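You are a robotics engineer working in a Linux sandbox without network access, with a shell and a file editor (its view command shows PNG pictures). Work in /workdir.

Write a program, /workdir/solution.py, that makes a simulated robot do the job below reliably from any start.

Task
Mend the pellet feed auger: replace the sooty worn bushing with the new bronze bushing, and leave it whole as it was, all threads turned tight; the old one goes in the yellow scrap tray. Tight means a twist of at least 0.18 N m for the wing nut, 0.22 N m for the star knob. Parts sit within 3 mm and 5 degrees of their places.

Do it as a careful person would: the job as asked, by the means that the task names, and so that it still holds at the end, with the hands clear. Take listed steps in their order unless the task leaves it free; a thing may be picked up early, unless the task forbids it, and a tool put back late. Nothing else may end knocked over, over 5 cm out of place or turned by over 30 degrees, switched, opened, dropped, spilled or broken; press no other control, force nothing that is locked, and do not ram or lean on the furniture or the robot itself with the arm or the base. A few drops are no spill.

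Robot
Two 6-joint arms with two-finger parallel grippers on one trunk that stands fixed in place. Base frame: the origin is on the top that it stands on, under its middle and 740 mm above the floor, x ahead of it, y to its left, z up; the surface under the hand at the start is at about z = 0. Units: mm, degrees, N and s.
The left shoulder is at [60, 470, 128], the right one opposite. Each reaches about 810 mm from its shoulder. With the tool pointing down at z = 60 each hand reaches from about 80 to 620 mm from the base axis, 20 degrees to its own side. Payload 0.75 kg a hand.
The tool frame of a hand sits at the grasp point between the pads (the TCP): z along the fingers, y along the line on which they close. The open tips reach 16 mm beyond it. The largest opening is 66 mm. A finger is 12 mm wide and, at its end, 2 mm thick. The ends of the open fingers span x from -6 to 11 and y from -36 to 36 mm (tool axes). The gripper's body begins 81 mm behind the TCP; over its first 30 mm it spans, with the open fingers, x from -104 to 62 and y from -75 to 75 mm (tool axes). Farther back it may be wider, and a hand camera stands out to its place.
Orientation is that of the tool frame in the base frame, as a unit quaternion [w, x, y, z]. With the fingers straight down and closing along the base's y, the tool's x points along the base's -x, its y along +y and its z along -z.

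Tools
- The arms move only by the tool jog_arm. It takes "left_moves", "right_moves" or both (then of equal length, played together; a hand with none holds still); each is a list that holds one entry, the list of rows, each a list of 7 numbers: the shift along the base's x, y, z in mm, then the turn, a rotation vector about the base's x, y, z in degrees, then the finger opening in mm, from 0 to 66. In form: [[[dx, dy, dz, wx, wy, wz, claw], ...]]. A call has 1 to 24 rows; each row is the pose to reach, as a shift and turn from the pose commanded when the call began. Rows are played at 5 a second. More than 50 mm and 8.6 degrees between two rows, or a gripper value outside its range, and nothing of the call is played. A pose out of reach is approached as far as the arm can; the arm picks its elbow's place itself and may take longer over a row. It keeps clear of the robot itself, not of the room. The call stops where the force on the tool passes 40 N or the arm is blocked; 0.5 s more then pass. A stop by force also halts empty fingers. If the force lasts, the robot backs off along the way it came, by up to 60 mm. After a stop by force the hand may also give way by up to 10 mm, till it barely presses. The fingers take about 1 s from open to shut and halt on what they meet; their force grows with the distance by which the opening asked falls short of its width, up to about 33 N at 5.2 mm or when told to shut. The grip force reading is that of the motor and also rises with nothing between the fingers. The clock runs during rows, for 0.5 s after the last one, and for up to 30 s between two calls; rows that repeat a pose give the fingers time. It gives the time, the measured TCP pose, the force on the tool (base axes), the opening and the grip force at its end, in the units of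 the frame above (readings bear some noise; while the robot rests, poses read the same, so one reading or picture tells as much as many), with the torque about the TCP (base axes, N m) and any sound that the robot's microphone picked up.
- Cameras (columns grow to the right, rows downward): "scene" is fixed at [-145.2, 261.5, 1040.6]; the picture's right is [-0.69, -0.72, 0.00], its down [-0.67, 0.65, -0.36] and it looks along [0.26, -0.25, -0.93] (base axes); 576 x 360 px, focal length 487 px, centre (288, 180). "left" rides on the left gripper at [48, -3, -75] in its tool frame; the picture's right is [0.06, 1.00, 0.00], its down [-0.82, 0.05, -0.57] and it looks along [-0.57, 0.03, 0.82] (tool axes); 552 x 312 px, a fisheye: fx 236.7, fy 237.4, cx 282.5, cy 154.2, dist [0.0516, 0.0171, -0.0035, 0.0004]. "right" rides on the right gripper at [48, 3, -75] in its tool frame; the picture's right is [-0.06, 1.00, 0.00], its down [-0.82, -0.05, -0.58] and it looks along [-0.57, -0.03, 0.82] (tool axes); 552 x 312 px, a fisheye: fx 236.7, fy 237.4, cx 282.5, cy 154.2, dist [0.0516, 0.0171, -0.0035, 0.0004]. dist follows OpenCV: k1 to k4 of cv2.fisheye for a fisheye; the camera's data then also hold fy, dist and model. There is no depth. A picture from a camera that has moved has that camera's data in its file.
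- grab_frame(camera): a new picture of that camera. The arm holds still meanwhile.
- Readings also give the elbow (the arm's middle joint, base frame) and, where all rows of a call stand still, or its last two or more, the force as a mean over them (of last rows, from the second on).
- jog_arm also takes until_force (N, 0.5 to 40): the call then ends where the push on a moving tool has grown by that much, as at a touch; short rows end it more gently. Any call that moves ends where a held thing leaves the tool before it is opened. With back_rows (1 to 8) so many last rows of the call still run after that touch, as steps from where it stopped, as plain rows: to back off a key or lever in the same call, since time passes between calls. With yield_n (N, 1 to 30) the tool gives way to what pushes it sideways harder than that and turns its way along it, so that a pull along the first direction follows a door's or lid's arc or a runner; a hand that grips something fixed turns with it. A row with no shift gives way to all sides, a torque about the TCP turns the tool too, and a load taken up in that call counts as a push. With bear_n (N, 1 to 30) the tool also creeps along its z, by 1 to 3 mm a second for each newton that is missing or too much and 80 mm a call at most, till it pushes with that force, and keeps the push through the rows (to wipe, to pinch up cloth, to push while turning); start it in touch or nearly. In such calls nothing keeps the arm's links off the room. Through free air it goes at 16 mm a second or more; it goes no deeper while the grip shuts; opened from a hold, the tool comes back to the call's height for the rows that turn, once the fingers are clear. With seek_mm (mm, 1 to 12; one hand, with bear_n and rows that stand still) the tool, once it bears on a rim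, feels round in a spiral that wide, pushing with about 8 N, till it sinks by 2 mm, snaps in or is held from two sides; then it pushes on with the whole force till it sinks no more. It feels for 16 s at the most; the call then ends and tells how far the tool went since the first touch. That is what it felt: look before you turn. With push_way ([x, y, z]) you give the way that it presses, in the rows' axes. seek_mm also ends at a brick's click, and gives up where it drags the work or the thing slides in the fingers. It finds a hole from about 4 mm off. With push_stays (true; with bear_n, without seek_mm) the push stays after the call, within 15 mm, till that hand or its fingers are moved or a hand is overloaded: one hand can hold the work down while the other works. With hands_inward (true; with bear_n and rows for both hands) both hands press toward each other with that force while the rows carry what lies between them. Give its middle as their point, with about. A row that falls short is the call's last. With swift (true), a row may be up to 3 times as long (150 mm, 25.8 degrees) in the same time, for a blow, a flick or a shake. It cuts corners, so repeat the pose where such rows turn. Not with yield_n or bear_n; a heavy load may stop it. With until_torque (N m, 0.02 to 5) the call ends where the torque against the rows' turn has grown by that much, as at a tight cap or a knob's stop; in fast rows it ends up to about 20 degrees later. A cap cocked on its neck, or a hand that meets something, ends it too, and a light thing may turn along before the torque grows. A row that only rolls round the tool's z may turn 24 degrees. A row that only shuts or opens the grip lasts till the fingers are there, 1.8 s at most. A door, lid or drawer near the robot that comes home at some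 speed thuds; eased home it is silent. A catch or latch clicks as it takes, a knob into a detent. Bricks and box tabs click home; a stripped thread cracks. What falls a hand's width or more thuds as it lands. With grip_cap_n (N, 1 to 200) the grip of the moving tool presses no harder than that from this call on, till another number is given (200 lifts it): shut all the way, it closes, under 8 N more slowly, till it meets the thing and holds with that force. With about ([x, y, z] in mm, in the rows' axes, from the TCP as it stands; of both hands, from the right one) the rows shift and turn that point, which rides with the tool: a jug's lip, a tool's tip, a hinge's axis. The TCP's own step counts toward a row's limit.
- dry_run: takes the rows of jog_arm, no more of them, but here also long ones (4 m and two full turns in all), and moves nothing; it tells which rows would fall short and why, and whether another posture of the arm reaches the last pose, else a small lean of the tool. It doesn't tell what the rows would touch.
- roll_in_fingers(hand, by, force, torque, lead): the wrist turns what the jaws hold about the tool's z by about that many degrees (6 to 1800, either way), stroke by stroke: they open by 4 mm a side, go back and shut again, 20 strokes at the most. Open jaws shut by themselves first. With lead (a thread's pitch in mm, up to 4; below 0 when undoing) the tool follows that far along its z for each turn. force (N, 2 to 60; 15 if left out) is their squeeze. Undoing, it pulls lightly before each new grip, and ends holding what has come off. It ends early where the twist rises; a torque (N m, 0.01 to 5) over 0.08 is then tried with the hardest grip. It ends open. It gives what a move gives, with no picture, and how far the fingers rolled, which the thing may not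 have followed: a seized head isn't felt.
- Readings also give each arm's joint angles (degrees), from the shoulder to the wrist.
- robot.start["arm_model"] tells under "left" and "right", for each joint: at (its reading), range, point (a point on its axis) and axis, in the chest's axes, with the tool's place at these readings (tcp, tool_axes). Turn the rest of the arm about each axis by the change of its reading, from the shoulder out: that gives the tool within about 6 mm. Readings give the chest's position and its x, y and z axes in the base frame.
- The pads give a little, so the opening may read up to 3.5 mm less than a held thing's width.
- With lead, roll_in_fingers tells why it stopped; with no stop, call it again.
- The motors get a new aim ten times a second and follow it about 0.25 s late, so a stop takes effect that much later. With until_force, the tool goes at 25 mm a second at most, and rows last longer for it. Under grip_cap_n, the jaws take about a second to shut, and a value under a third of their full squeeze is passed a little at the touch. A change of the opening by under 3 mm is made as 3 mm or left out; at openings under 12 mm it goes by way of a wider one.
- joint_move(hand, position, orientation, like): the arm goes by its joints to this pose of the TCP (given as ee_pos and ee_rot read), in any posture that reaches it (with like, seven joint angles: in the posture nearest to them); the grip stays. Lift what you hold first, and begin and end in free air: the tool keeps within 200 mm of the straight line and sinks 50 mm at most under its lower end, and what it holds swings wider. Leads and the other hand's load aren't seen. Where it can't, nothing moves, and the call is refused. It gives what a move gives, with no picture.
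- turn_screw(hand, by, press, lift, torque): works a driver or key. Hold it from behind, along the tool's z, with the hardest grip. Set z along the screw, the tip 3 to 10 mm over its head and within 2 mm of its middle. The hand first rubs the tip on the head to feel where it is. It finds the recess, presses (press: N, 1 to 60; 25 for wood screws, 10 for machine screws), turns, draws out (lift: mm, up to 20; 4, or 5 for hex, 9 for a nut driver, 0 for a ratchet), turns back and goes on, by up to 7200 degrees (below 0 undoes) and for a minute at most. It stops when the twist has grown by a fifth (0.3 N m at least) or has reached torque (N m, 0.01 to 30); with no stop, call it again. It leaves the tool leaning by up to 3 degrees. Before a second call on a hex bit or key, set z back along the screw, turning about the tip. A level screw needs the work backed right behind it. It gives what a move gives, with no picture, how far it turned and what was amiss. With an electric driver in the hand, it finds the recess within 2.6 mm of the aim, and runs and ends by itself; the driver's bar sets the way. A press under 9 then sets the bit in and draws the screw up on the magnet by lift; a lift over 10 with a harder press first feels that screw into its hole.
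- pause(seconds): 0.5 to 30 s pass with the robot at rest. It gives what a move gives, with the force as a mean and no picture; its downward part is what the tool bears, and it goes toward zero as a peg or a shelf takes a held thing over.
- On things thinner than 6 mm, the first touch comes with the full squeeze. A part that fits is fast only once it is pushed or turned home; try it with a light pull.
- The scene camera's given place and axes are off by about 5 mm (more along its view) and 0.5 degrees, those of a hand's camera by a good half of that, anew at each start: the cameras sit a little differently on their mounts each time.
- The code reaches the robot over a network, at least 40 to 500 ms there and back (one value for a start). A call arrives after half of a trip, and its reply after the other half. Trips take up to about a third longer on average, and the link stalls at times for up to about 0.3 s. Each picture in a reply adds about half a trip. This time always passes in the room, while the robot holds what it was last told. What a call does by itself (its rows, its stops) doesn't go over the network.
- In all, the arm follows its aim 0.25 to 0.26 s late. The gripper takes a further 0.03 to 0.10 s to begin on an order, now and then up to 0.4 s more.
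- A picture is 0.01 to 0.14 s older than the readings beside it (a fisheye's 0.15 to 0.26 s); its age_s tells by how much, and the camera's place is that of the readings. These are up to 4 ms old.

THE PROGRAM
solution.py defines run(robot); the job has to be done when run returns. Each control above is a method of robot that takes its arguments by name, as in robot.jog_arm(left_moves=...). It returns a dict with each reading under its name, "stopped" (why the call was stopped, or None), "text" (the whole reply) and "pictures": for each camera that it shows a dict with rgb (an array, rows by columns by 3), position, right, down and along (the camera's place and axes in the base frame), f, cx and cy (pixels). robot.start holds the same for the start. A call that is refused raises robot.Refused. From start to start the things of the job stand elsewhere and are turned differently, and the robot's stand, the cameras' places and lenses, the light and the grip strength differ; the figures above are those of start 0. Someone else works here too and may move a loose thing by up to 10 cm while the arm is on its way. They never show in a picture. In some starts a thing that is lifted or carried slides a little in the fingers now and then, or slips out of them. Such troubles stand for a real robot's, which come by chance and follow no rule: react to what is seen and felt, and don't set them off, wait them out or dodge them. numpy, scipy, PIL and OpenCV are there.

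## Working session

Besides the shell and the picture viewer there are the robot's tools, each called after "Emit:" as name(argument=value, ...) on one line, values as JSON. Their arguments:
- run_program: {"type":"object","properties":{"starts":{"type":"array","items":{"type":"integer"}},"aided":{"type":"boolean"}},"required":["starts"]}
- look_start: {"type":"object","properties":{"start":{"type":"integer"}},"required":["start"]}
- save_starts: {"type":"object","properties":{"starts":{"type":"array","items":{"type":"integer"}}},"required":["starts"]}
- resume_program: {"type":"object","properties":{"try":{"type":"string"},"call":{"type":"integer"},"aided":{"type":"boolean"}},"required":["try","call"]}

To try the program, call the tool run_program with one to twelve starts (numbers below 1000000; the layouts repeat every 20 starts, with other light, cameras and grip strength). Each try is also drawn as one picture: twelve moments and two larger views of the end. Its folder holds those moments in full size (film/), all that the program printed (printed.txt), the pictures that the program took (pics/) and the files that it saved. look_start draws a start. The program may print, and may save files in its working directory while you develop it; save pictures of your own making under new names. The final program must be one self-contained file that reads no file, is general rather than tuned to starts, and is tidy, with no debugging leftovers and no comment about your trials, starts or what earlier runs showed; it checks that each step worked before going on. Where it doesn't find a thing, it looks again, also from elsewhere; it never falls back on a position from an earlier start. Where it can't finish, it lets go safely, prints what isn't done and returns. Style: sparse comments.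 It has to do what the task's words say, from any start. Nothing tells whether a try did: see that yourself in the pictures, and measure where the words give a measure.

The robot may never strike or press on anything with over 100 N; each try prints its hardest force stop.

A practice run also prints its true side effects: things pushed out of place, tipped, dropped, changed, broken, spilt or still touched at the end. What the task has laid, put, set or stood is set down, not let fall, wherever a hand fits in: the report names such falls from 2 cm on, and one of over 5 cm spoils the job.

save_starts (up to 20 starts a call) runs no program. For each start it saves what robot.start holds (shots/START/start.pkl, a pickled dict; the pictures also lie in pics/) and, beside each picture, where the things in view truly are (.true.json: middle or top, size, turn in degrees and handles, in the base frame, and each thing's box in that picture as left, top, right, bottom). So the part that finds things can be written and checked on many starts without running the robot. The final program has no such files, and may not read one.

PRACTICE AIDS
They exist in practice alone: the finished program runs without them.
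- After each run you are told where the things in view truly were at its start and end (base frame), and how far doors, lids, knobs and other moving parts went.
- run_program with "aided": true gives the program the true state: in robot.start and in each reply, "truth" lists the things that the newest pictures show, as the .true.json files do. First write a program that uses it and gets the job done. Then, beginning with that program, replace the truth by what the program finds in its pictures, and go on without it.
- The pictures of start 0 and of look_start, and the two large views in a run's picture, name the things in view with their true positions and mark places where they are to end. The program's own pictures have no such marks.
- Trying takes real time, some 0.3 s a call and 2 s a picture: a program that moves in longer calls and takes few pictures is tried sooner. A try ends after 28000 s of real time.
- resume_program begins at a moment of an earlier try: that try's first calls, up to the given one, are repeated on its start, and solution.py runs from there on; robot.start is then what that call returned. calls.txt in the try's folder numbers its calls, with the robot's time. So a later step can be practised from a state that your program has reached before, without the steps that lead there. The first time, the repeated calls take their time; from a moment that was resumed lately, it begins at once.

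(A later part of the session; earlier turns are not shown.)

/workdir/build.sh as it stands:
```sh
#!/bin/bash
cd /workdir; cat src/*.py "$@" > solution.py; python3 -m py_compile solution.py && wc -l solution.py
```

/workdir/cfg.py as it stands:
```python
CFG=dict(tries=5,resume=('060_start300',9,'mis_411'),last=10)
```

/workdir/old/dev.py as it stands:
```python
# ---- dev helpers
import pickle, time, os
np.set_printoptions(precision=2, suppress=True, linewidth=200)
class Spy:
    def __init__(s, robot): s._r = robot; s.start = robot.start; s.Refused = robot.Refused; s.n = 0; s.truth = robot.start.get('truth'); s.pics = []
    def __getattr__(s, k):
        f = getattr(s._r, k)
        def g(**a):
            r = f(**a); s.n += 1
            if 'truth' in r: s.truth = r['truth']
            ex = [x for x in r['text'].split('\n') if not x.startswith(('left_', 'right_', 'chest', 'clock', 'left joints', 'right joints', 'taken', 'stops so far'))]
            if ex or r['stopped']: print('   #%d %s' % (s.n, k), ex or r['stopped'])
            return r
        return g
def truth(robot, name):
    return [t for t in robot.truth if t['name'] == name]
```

View /workdir/runs/062_start1012/film.png

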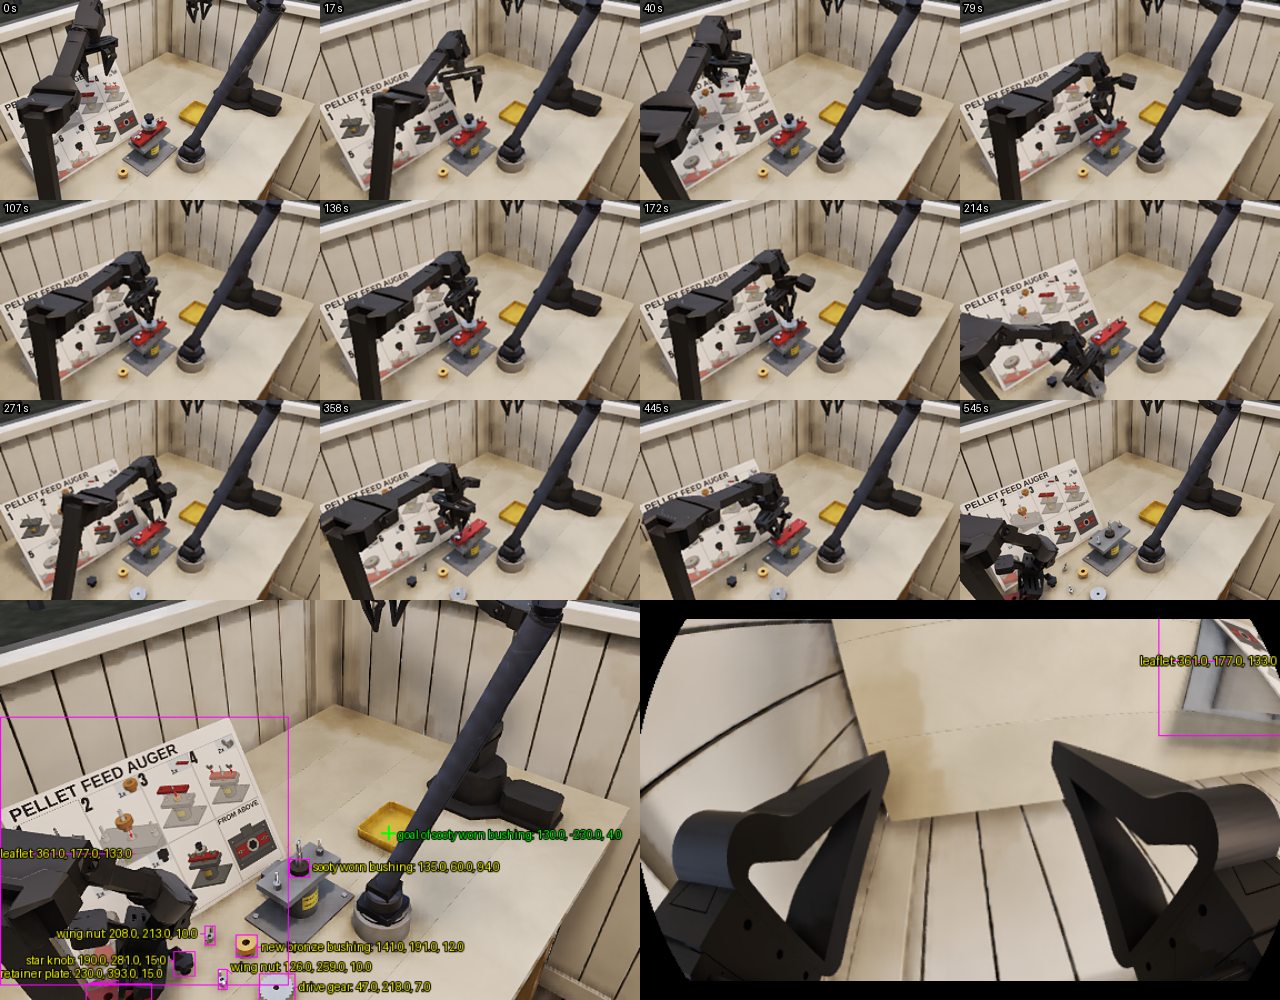

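```bash
cd /workdir; grep -h -B12 -A22 "plate is not where it was" runs/060_start308/trace.txt | grep "part plate\|recog" | cut -c1-220; grep -h "part plate" runs/060_start308/trace.txt | cut -c1-200 | head -5; echo "CFG=dict(tries=3)" > cfg.py && ./build.sh dev.py
```

```text
376 751s   pic 41 part plate [260.2 -73.1   1. ] y150 t0 T0 moved [ 0.5 -0.9  0.2  0.  -0.  -0.1] n 2 share 0.46 [([317.0, -105.0, 5.0], -30.0, 0)]
396 795s   recog retainer plate [47] at [ 316. -104.    0.] score 1.11 (array([ 320., -107.,    5.]), 0) bare 1.0 cpu 1 [([317.0, -105.0, 5.0], -30.0, 0)]
399 800s   recog retainer plate [47, 48] at [ 320. -107.    0.] score 1.09 (array([ 319., -107.,    7.]), 0) bare 1.0 cpu 10 [([317.0, -105.0, 5.0], -30.0, 0)]
405 826s   pic 49 part plate [ 321.6 -106.9    0.7] y150 t0 T0 moved [ 1.4 -1.1 -0.8  0.   0.  -0.3] n 2 share 1.00 [([317.0, -105.0, 5.0], -30.0, 0)]
296 615s   pic 28 part plate [187.1 109.1 106.5] y90 t0 T0 moved [-0.1  0.3  0.5  0.1 -0.  -0. ] n 1 share 0.99 [([185.0, 110.0, 111.0], -90.0, 0)]
313 643s   pic 31 part plate [258.7 -59.2   0.8] y150 t0 T0 moved [-0.2 -0.   0.8  0.   0.  -0.1] n 2 share 1.00 [([257.0, -57.0, 5.0], -30.0, 0)]
376 751s   pic 41 part plate [260.2 -73.1   1. ] y150 t0 T0 moved [ 0.5 -0.9  0.2  0.  -0.  -0.1] n 2 share 0.46 [([317.0, -105.0, 5.0], -30.0, 0)]
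405 826s   pic 49 part plate [ 321.6 -106.9    0.7] y150 t0 T0 moved [ 1.4 -1.1 -0.8  0.   0.  -0.3] n 2 share 1.00 [([317.0, -105.0, 5.0], -30.0, 0)]
421 852s   pic 51 part plate [187.5 108.5 153.1] y90 t0 T0 moved [-1.8 -0.2 17.1  0.  -0.  -0. ] n 5 share 0.22 [([296.0, -71.0, 5.0], -38.0, 0)]
2273 solution.py
```

Emit:
run_program(starts=[1012,1020,1032,1040], aided=true)

```text
start 1012: the program ran to its end; ended at 1130 s after 612 calls; force stops 0; side effects: none; picture: runs/063_start1012/film.png
truly, at the start (base frame, mm): new bronze bushing middle [141.0, 191.0, 12.0], turned 27.0 degrees; retainer plate middle [135.0, 60.0, 111.0], turned -90.0 degrees; drive gear middle [135.0, 60.0, 143.0], turned -90.0 degrees; wing nut middle [135.0, 115.0, 126.0], turned -90.0 degrees; wing nut middle [135.0, 5.0, 126.0], turned -90.0 degrees; star knob middle [135.0, 60.0, 164.0], turned -90.0 degrees; yellow scrap tray inside top [130.0, -230.0, 4.0], turned -90.0 degrees; leaflet middle [361.0, 177.0, 133.0], turned -96.0 degrees; yellow scrap tray middle [130.0, -230.0, 13.0], turned -90.0 degrees
truly, at the end (base frame, mm): retainer plate middle [134.0, 60.0, 111.0], turned -90.0 degrees; drive gear middle [135.0, 59.0, 143.0], turned -150.0 degrees; wing nut middle [135.0, 115.0, 126.0], turned 122.0 degrees; wing nut middle [135.0, 5.0, 126.0], turned -70.0 degrees; star knob middle [135.0, 60.0, 164.0], turned 28.0 degrees; sooty worn bushing middle [131.0, -215.0, 16.0], turned -100.0 degrees; yellow scrap tray inside top [130.0, -230.0, 4.0], turned -90.0 degrees; leaflet middle [361.0, 177.0, 133.0], turned -96.0 degrees
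504 940s MISHAP 11 the drive gear is not where it was
611 1130s DONE
real 782 s, cpu 101 s

start 1020: the program ran to its end; ended at 1242 s after 620 calls; force stops 0; side effects: none; picture: runs/063_start1020/film.png
truly, at the start (base frame, mm): new bronze bushing middle [176.0, 203.0, 12.0], turned 128.0 degrees; retainer plate middle [135.0, 60.0, 111.0], turned -90.0 degrees; drive gear middle [135.0, 60.0, 143.0], turned -90.0 degrees; wing nut middle [135.0, 115.0, 126.0], turned -90.0 degrees; wing nut middle [135.0, 5.0, 126.0], turned -90.0 degrees; star knob middle [135.0, 60.0, 164.0], turned -90.0 degrees; yellow scrap tray inside top [130.0, -230.0, 4.0], turned -90.0 degrees; leaflet middle [380.0, 165.0, 133.0], turned -102.0 degrees; yellow scrap tray middle [130.0, -230.0, 13.0], turned -90.0 degrees
truly, at the end (base frame, mm): retainer plate middle [136.0, 59.0, 111.0], turned -90.0 degrees; drive gear middle [135.0, 59.0, 143.0], turned -90.0 degrees; wing nut middle [135.0, 115.0, 126.0], turned -57.0 degrees; wing nut middle [135.0, 5.0, 126.0], turned -36.0 degrees; star knob middle [135.0, 60.0, 164.0], turned 17.0 degrees; sooty worn bushing middle [129.0, -218.0, 16.0], turned -120.0 degrees; yellow scrap tray inside top [130.0, -230.0, 4.0], turned -90.0 degrees; enamel mug middle [500.0, 640.0, 40.0], turned 50.0 degrees; leaflet middle [380.0, 165.0, 133.0], turned -102.0 degrees
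619 1242s DONE
real 826 s, cpu 97 s

start 1032: the program ran to its end; ended at 1364 s after 674 calls; force stops 0; side effects: none; picture: runs/063_start1032/film.png
truly, at the start (base frame, mm): new bronze bushing middle [140.0, 191.0, 12.0], turned 27.0 degrees; retainer plate middle [135.0, 60.0, 111.0], turned -90.0 degrees; drive gear middle [135.0, 60.0, 143.0], turned -90.0 degrees; wing nut middle [135.0, 115.0, 126.0], turned -90.0 degrees; wing nut middle [135.0, 5.0, 126.0], turned -90.0 degrees; star knob middle [135.0, 60.0, 164.0], turned -90.0 degrees; yellow scrap tray inside top [130.0, -230.0, 4.0], turned -90.0 degrees; leaflet middle [361.0, 177.0, 133.0], turned -96.0 degrees; yellow scrap tray middle [130.0, -230.0, 13.0], turned -90.0 degrees
truly, at the end (base frame, mm): retainer plate middle [134.0, 60.0, 111.0], turned 90.0 degrees; drive gear middle [135.0, 59.0, 143.0], turned -90.0 degrees; wing nut middle [135.0, 115.0, 126.0], turned -52.0 degrees; wing nut middle [135.0, 5.0, 126.0], turned -79.0 degrees; star knob middle [135.0, 60.0, 164.0], turned 29.0 degrees; sooty worn bushing middle [131.0, -204.0, 16.0], turned -100.0 degrees; yellow scrap tray inside top [130.0, -230.0, 4.0], turned -90.0 degrees; enamel mug middle [500.0, 640.0, 40.0], turned 50.0 degrees; leaflet middle [361.0, 177.0, 133.0], turned -96.0 degrees
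416 820s MISHAP 9 the first wing nut is not where it was
673 1364s DONE
real 982 s, cpu 205 s

start 1040: the program ran to its end; ended at 1299 s after 823 calls; force stops 0; side effects: auger knob is still touched; picture: runs/063_start1040/film.png
truly, at the start (base frame, mm): new bronze bushing middle [176.0, 203.0, 12.0], turned 128.0 degrees; retainer plate middle [135.0, 60.0, 111.0], turned -90.0 degrees; drive gear middle [135.0, 60.0, 143.0], turned -90.0 degrees; wing nut middle [135.0, 115.0, 126.0], turned -90.0 degrees; wing nut middle [135.0, 5.0, 126.0], turned -90.0 degrees; star knob middle [135.0, 60.0, 164.0], turned -90.0 degrees; yellow scrap tray inside top [130.0, -230.0, 4.0], turned -90.0 degrees; leaflet middle [380.0, 165.0, 133.0], turned -102.0 degrees; yellow scrap tray middle [130.0, -230.0, 13.0], turned -90.0 degrees
truly, at the end (base frame, mm): retainer plate middle [134.0, 61.0, 111.0], turned -90.0 degrees; drive gear middle [135.0, 60.0, 143.0], turned -90.0 degrees; wing nut middle [135.0, 115.0, 126.0], turned -14.0 degrees; wing nut middle [135.0, 5.0, 126.0], turned -23.0 degrees; star knob middle [132.0, 59.0, 183.0], turned 90.0 degrees; sooty worn bushing middle [133.0, -218.0, 16.0], turned -120.0 degrees; yellow scrap tray inside top [130.0, -230.0, 4.0], turned -90.0 degrees; leaflet middle [380.0, 165.0, 133.0], turned -102.0 degrees; yellow scrap tray middle [130.0, -230.0, 13.0], turned -90.0 degrees
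640 1103s MISHAP 12 the star knob does not go on
733 1203s MISHAP 12 the star knob does not go on
822 1299s MISHAP 12 the star knob does not go on
822 1299s FAILED 12 fit the star knob Trouble('gave up')
real 883 s, cpu 93 s
```

```bash
cd /workdir && ls && wc -l src/* && cat cfg.py && cat tv.sh tr.sh
```

```text
__pycache__
a.py
build.sh
cals.pkl
cands.pkl
cfg.py
collect.py
dev.py
dev_drop.py
dev_drop2.py
ed.py
exp_body.py
feats.pkl
fric.py
fric2.py
groups.pkl
kin.py
lib.py
mkset.py
mkset2.py
mkset3.py
mont.py
old
p1.txt
p2.txt
pairs.pkl
pics
plansim.py
probe.py
rec0.pkl
rec1.pkl
runs
shapefit.py
shots
show.py
slides.py
solution.py
src
start0
stub.py
t1.py
t10.py
t11.py
t12.py
t13.py
t14.py
t15.py
t16.py
t17.py
t18.py
t19.py
t2.py
t20.py
t21.py
t22.py
t23.py
t24.py
t25.py
t26.py
t27.py
t28.py
t29.py
t3.py
t30.py
t31.py
t32.py
t33.py
t34.py
t4.py
t5.py
t6.py
t7.py
t8.py
t9.py
t_a.py
t_blob.py
t_find.py
t_map.py
t_plain.py
tr.sh
trace.txt
tv.sh
tw.sh
unused.py
vis.py
   148 src/10_geom.py
   315 src/20_vision.py
   145 src/30_model.py
   314 src/40_robot.py
   201 src/50_plan.py
   142 src/60_find.py
   335 src/65_bench.py
   531 src/70_job.py
    11 src/80_run.py
  2142 total
CFG=dict(tries=3)
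#!/bin/bash
# tv.sh run from to [width]
awk -v a=$2 -v b=$3 '$1>=a && $1<=b' /workdir/runs/$1*/trace.txt | sed 's/  */ /g; s/\[ /[/g; s/ \]/]/g; s/\.0\([],]\)/\1/g; s/stopped in row //; s/(the readings are from after the stop)//; s/! jog_arm/!/' | cut -c1-${4:-150}
#!/bin/bash
# tr.sh run [pattern]: short trace
f=$(ls -d /workdir/runs/$1*/trace.txt | head -1)
grep -v -e '    mv' -e 'shut .* nut 12' -e 'shut star knob 29' -e 'auger True 0.[89]' -e 'auger True 1' -e ' twist ' $f | sed 's/  */ /g; s/\[ /[/g; s/ \]/]/g; s/\.0\([],]\)/\1/g' | cut -c1-${2:-170}
```

```bash
cd /workdir && cat src/70_job.py
```

```text
class Pin:
    """Where a pin may be, beside its supposed place, judged by where a part has passed or caught on it."""

    GRID = np.mgrid[-6:6.1:0.3, -6:6.1:0.3].transpose(1, 2, 0)

    def __init__(self):
        self.chance = (1 + (self.GRID ** 2).sum(2) / 6) ** -2.5

    def note(self, offset, play, passed):
        within = 1 / (1 + (np.linalg.norm(self.GRID - offset, axis=2) / (play + (0.8 if passed else 0.4))) ** 6)
        self.chance *= 0.03 + within if passed else 1 - 0.9 * within

    def likeliest(self):
        return self.GRID.reshape(-1, 2)[cv2.GaussianBlur(self.chance, (0, 0), 2).argmax()]


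class Job(Bench):
    """The steps of the repair. Each goes on from however the things then are, so it can be tried again."""

    TIGHT = 0.55  # read at the wrist, whose own friction is in it

    def steps(self):
        stack = [self.plate, *self.nuts, self.gear, self.knob]
        return [("find the auger, the tray and the new bushing", self.survey, ()),
                *((f"take off the {part.name}", self.take_off, (part,)) for part in stack[::-1]),
                ("put the worn bushing in the tray", self.scrap, ()),
                *((f"fit the {part.name}", self.fit, (part,)) for part in (self.new, *stack)),
                ("clear the hands", self.withdraw, ())]

    def spots(self, part, tilt=0.0, near=None, avoid=()):
        """Free places on the table for the part, tilted so far, away from the places to avoid and from where others were lost."""
        room, cells = self.table.room(self.things(part)), self.table.cells(20)
        near = self.cal.auger()[:3, 3] + (30, 190 * self.arm.side, 0) if near is None else near
        half, end = (20, 50) if part.kind is PLATE else (part.kind.high[0], 0)
        tall = self.table.obstacles[self.table.obstacles[:, 2] > 160] * (1, 1, 0)
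        cells = cells[room(cells) > half + 25]
        cells = cells[(np.linalg.norm(cells - near, axis=1) < 260) | (cells.sum(1) % 40 == 0)]
        # A part is easiest to take again far from tall things, from the arms' feet and from the table's ends.
        costs = [norm(p - near) / 120 + (130 - np.linalg.norm(tall - p, axis=1).min(initial=130)) / 30 + max(0, abs(p[1]) - 400) / 40
                 + max(0, 250 - min(norm((p - arm.shoulder)[:2]) for arm in self.arms)) / 30 for p in cells]
        hands = ([hand_pose(p + Z * PADS, heading(p - arm.shoulder)) for p in cells] for arm in self.arms)
        strain = np.minimum(*(arm.strain(arm.postures(np.reshape(poses, (-1, 4, 4)))) for arm, poses in zip(self.arms, hands)))
        costs = np.add(costs, np.clip(8 * (strain - 0.7), 0, 4))
        for place in (*avoid, *(p.last_seen for p in self.parts if p.pose is None and not self.holder(p))):
            costs += 4 * (np.linalg.norm((cells - place)[:, :2], axis=1) < 80)
        poses = np.reshape([upright(p, yaw) for p in cells for yaw in range(0, 360, 30)], (-1, 4, 4))
        free = room(carry_all(poses, np.outer((-end, 0, end), X))).min(1) - half
        costs = np.repeat(costs, 12) + np.maximum(0, 50 - free) / 12
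        best = [i for i in np.argsort(costs) if free[i] > 25]
        return Places(costs[best], poses[best] @ part.kind.laid(tilt), self.HOVER)

    def seats(self, part):
        seat, rise = self.cal.auger() @ part.seat, part.top + 12 - part.seat[2, 3]
        turns = np.arange(0, 360, 180 if part.kind is PLATE else 15)
        return Places(3.0 * (part.kind in (GEAR, PLATE)) * (turns > 0), np.array([rolled(seat, turn) for turn in turns]), max(self.HOVER, rise))

    def in_tray(self):
        poses = np.array([upright((x, y, TRAY_FLOOR), yaw) for x in range(-36, 37, 12) for y in range(-20, 21, 10) for yaw in range(0, 360, 15)])
        return Places(np.linalg.norm(poses[:, :2, 3], axis=1) / 40, self.tray @ poses @ BUSHING.laid(self.old.tilt()), self.HOVER + 10)

    def rise(self, part):
        """How far a part must rise to be clear of its pin or of the things around it."""
        return max(self.HOVER, part.top + 10 - part.pose[2, 3]) if part.pinned else self.HOVER

    def hold(self, arm, part, places):
        return self.planner(arm, part).hold(part.kind, self.where(part), self.rise(part), places)

    def close_on(self, arm, part):
        """Shuts the fingers on the part; tells whether they have it."""
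        arm.grip(0)
        return abs(arm.opening - part.kind.grip(part.pose)[1]) < 5

    def take(self, arm, part, places):
        """Grips the part so that it can go to one of the places; gives its pose in the hand."""
        self.use(arm)
        kind = part.kind
        for _ in range(3):
            source, hold, rise = self.where(part), self.hold(arm, part, places), self.rise(part)
            if hold is None:
                raise Trouble(f"no way to grip the {part.name}")
            self.go(arm, raised(source @ hold, rise), kind.grip(source)[2])
            if rise > self.HOVER + 5:
                arm.move(raised(source @ hold, self.HOVER))
            seen = self.see_part(arm, part)
            if not seen and not part.pinned:
                part.lose(source)
                raise Trouble(f"the {part.name} is not where it was")
            moved = gap(self.where(part), source)
            if kind.period == 15 and part.tilt() < 30:
                hold = rolled(np.eye(4), -moved[5]) @ hold
            elif abs(moved[5]) > 12:
                continue
            break
        goal = self.where(part) @ hold
        if norm(moved[:2]) > 2.5:
            arm.move(raised(goal, self.HOVER - 8))
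        arm.approach(goal)
        if not self.close_on(arm, part):
            if not (seen and part.pinned):
                part.lose(source)
            raise Trouble(f"the fingers missed the {part.name}")
        grasp = inv(arm.tool) @ self.where(part)
        grasp[1, 3] = -grasp[1, 2] * kind.grip(part.pose)[0]
        return grasp

    def pick(self, arm, part, places):
        self.lift(arm, part, self.take(arm, part, places))

    def lift(self, arm, part, grasp):
        rise = self.rise(part)
        arm.take_up(part, grasp)
        arm.move(raised(arm.tool, rise), 8)
        self.check_load(arm)
        self.see_load(arm)

    def hover(self, arm, places):
        """Takes the held part to just above the best of the places, which it gives."""
        place = self.planner(arm).place_for_load(places)
        if place is None:
            raise Trouble(f"no place for the {arm.load.name}")
        self.go(arm, raised(place @ inv(arm.grasp), places.rise))
        return place

    def set_down(self, arm, places):
        part, place = arm.load, self.hover(arm, places)
        self.see_load(arm)
        goal = place @ inv(arm.grasp)
        arm.move(raised(goal, 7), 8)
        for depth in (2, 4.5, 7, 9.5):
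            self.check_load(arm)
            if arm.adrift:
                break
            arm.move(raised(goal, -depth), 3)
            if arm.tool[2, 3] - goal[2, 3] + depth > 1.5:
                break
        self.check_load(arm)
        off = gap(arm.tool @ arm.grasp, place)
        if off[2] > 8:
            self.table.bare &= np.linalg.norm(self.table.grid - place[:3, 3], axis=2) > 40
            raise Trouble(f"something is in the way of the {part.name}")
        arm.load, part.pose = None, nudge(place, off * (1, 1, 0, 0, 0, 1))
        self.let_go(arm)
        if not self.see_part(arm, part):
            part.lose(place)
            raise Trouble(f"the {part.name} does not stand where it was put")

    def let_go(self, arm):
        arm.release()
        arm.move(raised(arm.tool, self.HOVER), 10)

    def relay(self, part, places, arms):
        """An arm and spots to which it can take the part as it lies, so that one of the arms gets it to the places."""
        spots = self.spots(part, part.tilt(), MIDDLE)
        middles = carry_all(spots.poses, [Z * part.kind.grip(part.pose)[0]])[:, 0]
        carriers = [arm for arm in self.arms if self.hold(arm, part, spots) is not None]
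        for second in arms if carriers else ():
            planner, untried, good = self.planner(second, part), np.ones(len(middles), bool), []
            while untried.any() and len(good) < 24:
                distance = np.linalg.norm(middles - middles[untried.argmax()], axis=1)
                untried &= distance > 45
                here = np.flatnonzero(distance < 1)
                if part.kind.period == 15 and part.tilt() % 179 < 1:
                    good += list(here) * (planner.hold(part.kind, spots.poses[here[0]], spots.rise, places) is not None)
                else:
                    good += [i for i in here if planner.hold(part.kind, spots.poses[i], spots.rise, places) is not None]
            good = Places(spots.costs[good], spots.poses[good], spots.rise)
            for first in carriers:
                if self.hold(first, part, good) is not None:
                    return first, good
        return None, None

    def rough_way(self, part):
        """An arm, an opening and two poses of its hand: one that gets at the part as it lies, one that sets it on a free spot."""
        ground = upright((*part.kind.middle(part.pose)[:2], max(part.kind.floor(part.pose), 0)), yaw_of(part.pose))
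        spots, holds = self.spots(part, 0, MIDDLE, [ground[:3, 3]]), list(part.kind.rough_holds(part.pose))
        offsets = (self.table.obstacles - ground[:3, 3]) * (1, 1, 0)
        away = np.exp(-np.linalg.norm(offsets, axis=1) / 40) @ offsets
        # The charted obstacles are drawn too large, so a part at their foot may have some of that margin.
        for margin, arm in itertools.product((0, 15, 30, 45, 60), self.arms):
            planner = Planner(arm, np.vstack([self.things(part), FIXTURES, self.table.obstacles + margin * away / norm(away)]))
            options = [(cost, opening, hands[i]) for opening, hands, costs in holds
                       for cost, i in planner.cheapest(hands, costs, (opening, self.HOVER, False), most=len(hands))]
            for _, opening, hand in sorted(options, key=lambda option: option[0]):
                ends = spots.poses @ inv(ground) @ hand
                for _, k in planner.cheapest(ends, spots.costs, (opening, self.HOVER, False)):
                    return arm, opening, hand, ends[k]
        part.lose(part.pose)
        raise Trouble(f"no hand can get at the {part.name}")

    def rescue(self, part):
        """Takes a part that allows no proper hold where it lies to a free spot, with any grip at all."""
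        source, (arm, opening, hand, end) = part.pose, self.rough_way(part)
        if not arm.calibrated:
            self.use(arm)
            return part.lose(source)
        self.use(arm)
        self.go(arm, raised(hand, self.HOVER), opening)
        part.lose(source)
        arm.approach(hand)
        arm.grip(0)
        part.pose = source
        arm.take_up(part, inv(hand) @ source)
        arm.move(raised(arm.tool, self.HOVER), 8)
        self.check_load(arm)
        self.go(arm, raised(end, self.HOVER))
        arm.move(end, 5)
        arm.load = None
        part.lose(end)
        self.let_go(arm)

    def uncover(self, part):
        """Shifts the loose parts, the nearest first, till the lost one shows where one of them lay; tells whether it does."""
        loose = [p for p in self.lying() if not p.pinned and p not in (self.old, *part.not_behind)]
        for other in sorted(loose, key=lambda p: norm(p.pose[:3, 3] - part.last_seen)):
            place = other.kind.middle(other.pose) * (1, 1, 0)
            spots = self.spots(other, other.tilt(), avoid=[place])
            self.set_down(self.fetch(other, lambda: spots, self.arms), spots)
            part.not_behind.append(other)
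            if self.inspect(part, upright(place)):
                return True
        return False

    def locate(self, part):
        """Finds the part; one that has fallen on top of the auger is brought down to the table."""
        for _ in range(3):
            if not (self.search(part) or self.uncover(part)):
                raise Trouble(f"the {part.name} is not to be found")
            if part.pose is None or part.pinned or part.kind.floor(part.pose) < 40:
                return
            if part.tilt() < 8 and self.hold(self.arm, part, self.spots(part)) is not None:
                self.pick(self.arm, part, self.spots(part))
                self.put_aside(self.arm)
            else:
                self.rescue(part)
        raise Trouble(f"the {part.name} stays on the auger")

    def fetch(self, part, wanted, arms):
        """Gets the part into one of these arms' hands so that it can go to one of the places wanted(); rights it on the way."""
        self.locate(part)
        if part.pinned and part.kind.pitch:
            self.unscrew(self.arm, part)
        if self.holder(part):
            self.put_aside(self.holder(part))
        for _ in range(8):
            self.locate(part)
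            places = wanted()
            goals, hands = places, arms
            if part.tilt() > tilt_of(places.poses[0]) + 30:
                goals, hands = self.spots(part, 90 * (part.tilt() > 105), part.pose[:3, 3]), self.arms
            arm = next((arm for arm in hands if self.hold(arm, part, goals) is not None), None)
            if arm is None:
                arm, goals = self.relay(part, goals, hands)
            if arm is None and part.pinned:
                raise Trouble(f"no way to grip the {part.name}")
            if arm is None:
                self.rescue(part)
                continue
            self.pick(arm, part, goals)
            if goals is places:
                return arm
            self.set_down(arm, goals)
        raise Trouble(f"the {part.name} cannot be set upright")

    def put_aside(self, arm):
        """Sets the held part down, upright if the hand can."""
        part = arm.load
        near = None if arm is self.arm else arm.tool[:3, 3] * (1, 1, 0)
        for tilt in (0, part.tilt(), 90):
            spots = self.spots(part, tilt, near)
            if self.planner(arm).place_for_load(spots) is not None:
                break
        self.set_down(arm, spots)

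    def on_thread(self, part, hold, lower=0.8):
        """The pose, before any roll, of a hand that has this hold on a nut or knob; off the seat there is room to grip lower."""
        return raised(self.cal.auger() @ part.seat @ hold, max(0, part.height() - lower))

    def seize(self, arm, part, places, first):
        """Grips a nut or knob on its pin, rolled as near to first as its shape allows; gives the hold and that roll."""
        self.use(arm)
        kind, opening, height, way = part.kind, part.kind.grip(part.pose)[2], part.height(), np.sign(90 - first)
        hold = self.planner(arm, part).hold(kind, self.cal.auger() @ part.seat, self.HOVER, places, strokes=True)
        if hold is None:
            raise Trouble(f"no way to turn the {part.name}")

        def roll():
            return first + way * (way * (yaw_of(hold) - yaw_of(part.pose) - first) % kind.period)

        self.go(arm, raised(rolled(self.on_thread(part, hold), roll()), self.HOVER), opening)
        if not self.see_part(arm, part):
            part.lose(self.where(part))
            if not self.on_pin(part):
                raise Trouble(f"the {part.name} is not to be seen")
        part.put_on(part.height() if part.height() > height + 2.5 else height, yaw_of(part.pose))
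        goal = raised(rolled(self.on_thread(part, hold), roll()), lean_of(hold) / 10 * abs(np.sin(np.radians(roll()))))
        self.go(arm, raised(goal, self.HOVER - 5), opening)
        arm.approach(goal)
        if not self.close_on(arm, part):
            raise Trouble(f"the fingers missed the {part.name}")
        return hold, roll()

    def regrip(self, arm, part, hold, start, stop):
        """Opens, rolls from start to stop above the part, and shuts again."""
        end, n = self.on_thread(part, hold), max(1, int(np.ceil(abs(stop - start) / 23)))
        over = [raised(rolled(end, start + (stop - start) * t), hop(lean_of(end), t)) for t in np.arange(n + 1) / n]
        goal = rolled(end, stop)
        arm.follow([arm.tool, arm.tool, *over, raised(goal, 8), goal], [arm.claw] + [STROKE_OPEN] * (n + 4), learn=0.4)
        arm.arrive(goal, 1.5, 1.2)
        if not self.close_on(arm, part):
            raise Trouble(f"the fingers lost the {part.name}")

    def stroke(self, arm, end, start, stop, rise, step, aside=np.eye(4), **options):
        """Rolls the shut hand, which is aside of the pose end, from start to stop while it rises; gives how far it got."""
        n, before = max(1, int(np.ceil(abs(stop - start) / step))), arm.q[5]
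        goals = [raised(rolled(end, start + (stop - start) * t), rise * t) @ aside for t in np.arange(1, n + 1) / n]
        stopped = arm.follow(goals, eager=0, **options)["stopped"]
        rolled_by = abs(arm.q[5] - before)
        if not stopped and rolled_by < abs(stop - start) - 45:
            arm.shunned.append(raised(end, self.HOVER))
            raise Trouble("the wrist cannot turn there")
        return rolled_by, stopped

    def comes_off(self, arm):
        """Pulls lightly at the gripped part."""
        before = arm.tool
        for pull in (5, 8):
            arm.move(raised(before, pull), 3)
            if arm.tool[2, 3] - before[2, 3] > pull / 2 + 1:
                return True
            if arm.tool[2, 3] - before[2, 3] < 1.2:
                break
        arm.move(before, 4, eager=0)
        return False

    def unscrew(self, arm, part):
        """Undoes a nut or knob and lifts it off."""
        kind, part.threaded = part.kind, False
        last_turn = kind.travel - 0.8 * kind.pitch
        if part.height() > last_turn:
            grasp = self.take(arm, part, self.spots(part))
            if self.comes_off(arm):
                return self.lift(arm, part, grasp)
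            part.put_on(last_turn, yaw_of(part.pose))
            self.let_go(arm)
        hold, start = self.seize(arm, part, self.spots(part), 183)
        for _ in range(24):
            gain = min(kind.pitch * start / 360, kind.travel - part.height())
            _, stopped = self.stroke(arm, self.on_thread(part, hold), start, 0, gain, 20)
            part.put_on(part.height() + gain, yaw_of(hold))
            if part.height() > last_turn and self.comes_off(arm):
                return self.lift(arm, part, rolled(inv(hold), yaw_of(hold)))
            if stopped:
                raise Trouble(f"the {part.name} does not turn")
            start = 180
            self.regrip(arm, part, hold, 0, start)
        raise Trouble(f"the {part.name} does not come off")

    def insert(self, arm, part):
        """Lowers the held part onto its pin, trying again nearby where it catches; gives the hand's pose there."""
        kind = part.kind
        seat = self.planner(arm).place_for_load(self.seats(part))
        if seat is None:
            raise Trouble(f"no way to bring the {part.name} to its seat")
        seat, planned, bottom = inv(self.cal.auger()) @ seat, arm.grasp, part.seat[2, 3] + kind.travel

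        def yaw():
            """A nut or knob that has turned in the fingers goes on turned, as the wrist needs all of its range."""
            return yaw_of(seat) + (kind.pitch > 0) * (yaw_of(inv(planned)) - yaw_of(inv(arm.grasp)))

        def hand(z, offset=(0, 0), twist=0.0):
            return self.cal.auger() @ upright((*(part.seat[:2, 3] + offset), z), yaw() + twist) @ inv(arm.grasp)

        def foot():
            self.check_load(arm)
            return (inv(self.cal.auger()) @ arm.tool @ arm.grasp)[:3, 3] - (*part.seat[:2, 3], 0)

        def caught(gate):
            return foot()[2] > gate - 2.8

        def stir(gate, twist):
            middle = foot()[:2]
            for lap in np.arange(36, 1081, 36).reshape(3, -1):
                if caught(gate):
                    arm.follow([hand(gate - 5, middle + rot(Z * a)[:2, 0] * (0.6 + a / 360), twist) for a in lap])

        def has_slid():
            before = arm.grasp
            self.see_load(arm)
            return norm(gap(arm.grasp, before)[:3]) > 1.2

        self.go(arm, hand(part.top + 12))
        self.see_load(arm, self.see_auger(arm))
        if arm.reach(hand(bottom), spare=0.7) is None:
            raise Trouble(f"the {part.name} is askew in the fingers")
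        pin, twist, drift = Pin(), 0.0, np.zeros(2)
        for gate, play in part.gates:
            for n in range(12):
                offset = pin.likeliest()
                if n and kind is PLATE and gate <= STUD_TOP:
                    twist = (0, 1.2, -1.2, 0, 2.4, -2.4)[n % 6]
                if n or gate == part.top or play < 1:
                    arm.move(hand(gate + 4, offset, twist), 5)
                    arm.settle(hand(gate + 4, offset, twist), 0.5, 2.0, tries=1 + (gate == part.top))
                    self.check_load(arm)
                arm.move(hand(gate - 5.5, offset - drift, twist), 2.5)
                if caught(gate) and gate < part.top:
                    stir(gate, twist)
                    pin = Pin() if has_slid() else pin
                elif caught(gate):
                    drift = np.clip(drift + 0.7 * (foot()[:2] - offset), -2.5, 2.5)
                pin.note(foot()[:2], play, not caught(gate))
                if not caught(gate):
                    break
                arm.move(raised(arm.tool, 5), 5)
                pin = Pin() if n % 2 and has_slid() else pin
            else:
                raise Trouble(f"the {part.name} does not go on")
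        offset = pin.likeliest()
        arm.move(hand(bottom - 3.5, offset, twist), 3)
        if foot()[2] > bottom + 3 and not (has_slid() and foot()[2] < bottom + 3):
            raise Trouble(f"the {part.name} does not go down")
        arm.load = None
        part.put_on(kind.travel, yaw())
        return hand(bottom, offset, twist)

    def screw_on(self, arm, part, hold, start, aside=np.eye(4)):
        """Turns a nut or knob until it is tight; the hand has it at the roll start, aside of the hold."""
        kind, roll = part.kind, start
        # The pads of a leaning hand rub up and down on the part, most at the ends of a stroke.
        rub = np.sin(np.radians(lean_of(hold))) * kind.width / 35

        def tight():
            return arm.twist >= self.TIGHT + rub * abs(np.cos(np.radians(roll)))

        for _ in range(20):
            end = raised(self.on_thread(part, hold), -0.5)
            turned, stopped = self.stroke(arm, raised(end, 0 if part.threaded else -2.2), start, 180, -kind.pitch / 2,
                                          8 if part.height() < 1.2 * kind.pitch else 20, aside, until_torque=0.15 + rub)
            roll = start + turned
            if arm.opening < 2:
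                raise Trouble(f"the fingers slid off the {part.name}")
            if not part.threaded and norm(gap(arm.tool, rolled(end, roll) @ aside)[:2]) > 3 + kind.pinch / 5:
                self.stroke(arm, end, roll, 0, 0, 20, aside)
                arm.take_up(part, arm.grasp)
                raise Trouble(f"the {part.name} is cocked on its thread")
            for _ in range(40 if stopped else 0):
                if roll > 176 or tight():
                    break
                before = arm.q[5]
                arm.send([np.r_[0, 0, 0, arm.tool[:3, 2] * 6]])
                roll += abs(arm.q[5] - before)
            part.put_on(part.height() - kind.pitch * (roll - start) / 360, yaw_of(hold) - roll)
            part.threaded = part.height() < kind.travel - 1.4 * kind.pitch
            if tight():
                break
            self.regrip(arm, part, hold, roll, 0)
            start, aside = 0, np.eye(4)
        if not tight() or part.height() > 1.5 * kind.pitch:
            part.threaded = False
            part.put_on(part.height() if tight() else kind.travel, yaw_of(part.pose))
            raise Trouble(f"the {part.name} does not run down its thread")

    def take_off(self, part):
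        self.locate(part)
        if part.pinned and part.kind.pitch:
            self.unscrew(self.arm, part)
        elif part.pinned:
            self.pick(self.arm, part, self.spots(part))
        if self.holder(part):
            self.put_aside(self.holder(part))

    def scrap(self):
        self.locate(self.old)
        if self.old.pose is None or (np.abs(inv(self.tray) @ self.where(self.old))[:3, 3] > (60, 45, 35)).any():
            arm = self.holder(self.old)
            if arm is None or self.planner(arm).place_for_load(self.in_tray()) is None:
                arm = self.fetch(self.old, self.in_tray, self.arms)
            self.hover(arm, self.in_tray())
            self.see_tray(arm)
            self.set_down(arm, self.in_tray())

    def fit(self, part):
        arm, kind = self.arm, part.kind
        if part.threaded:
            self.screw_on(arm, part, *self.seize(arm, part, self.seats(part), -3))
        else:
            top = self.insert(self.fetch(part, lambda: self.seats(part), [arm]), part)
            if kind.pitch:
                aside = pose(p=Z * PADS - carry(arm.grasp, Z * (kind.pinch + lean_of(top) / 15)))
                self.screw_on(arm, part, inv(self.on_thread(part, np.eye(4), 0)) @ top @ inv(aside), 0, aside)
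        self.let_go(arm)
        if not kind.pitch and self.see_part(arm, part) and part.height() > 3:
            raise Trouble(f"the {part.name} stands above its seat")
        self.back_off()

    def back_off(self):
        """Lets go of what is fast, and takes each hand straight up out of the work."""
        for arm in self.arms:
            if not arm.load and arm.claw < 1:
                arm.release()
            planner = self.planner(arm)
            for _ in range(6):
                up = arm.reach(raised(arm.tool, 20), spare=0.4)
                if up is None or planner.room_at(arm.q, arm.opening) > 10:
                    break
                arm.move(raised(arm.tool, 20), 10)
                self.check_load(arm)

    def withdraw(self):
        for arm in self.arms:
            if arm.load:
                self.put_aside(arm)
            self.home(arm)

    def attempt(self, step, arguments=(), tries=12):
        """Runs a step, and again after each mishap; gives the last mishap if it never gets through."""
        trouble = None
        for arm in self.arms:
            arm.shunned = []
        for _ in range(tries):
            try:
                if trouble:
                    self.back_off()
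                step(*arguments)
                return None
            except (Trouble, self.robot.Refused, ValueError, cv2.error) as mishap:
                trouble = mishap
                print(f"Mishap: {mishap}.")
        return trouble
```

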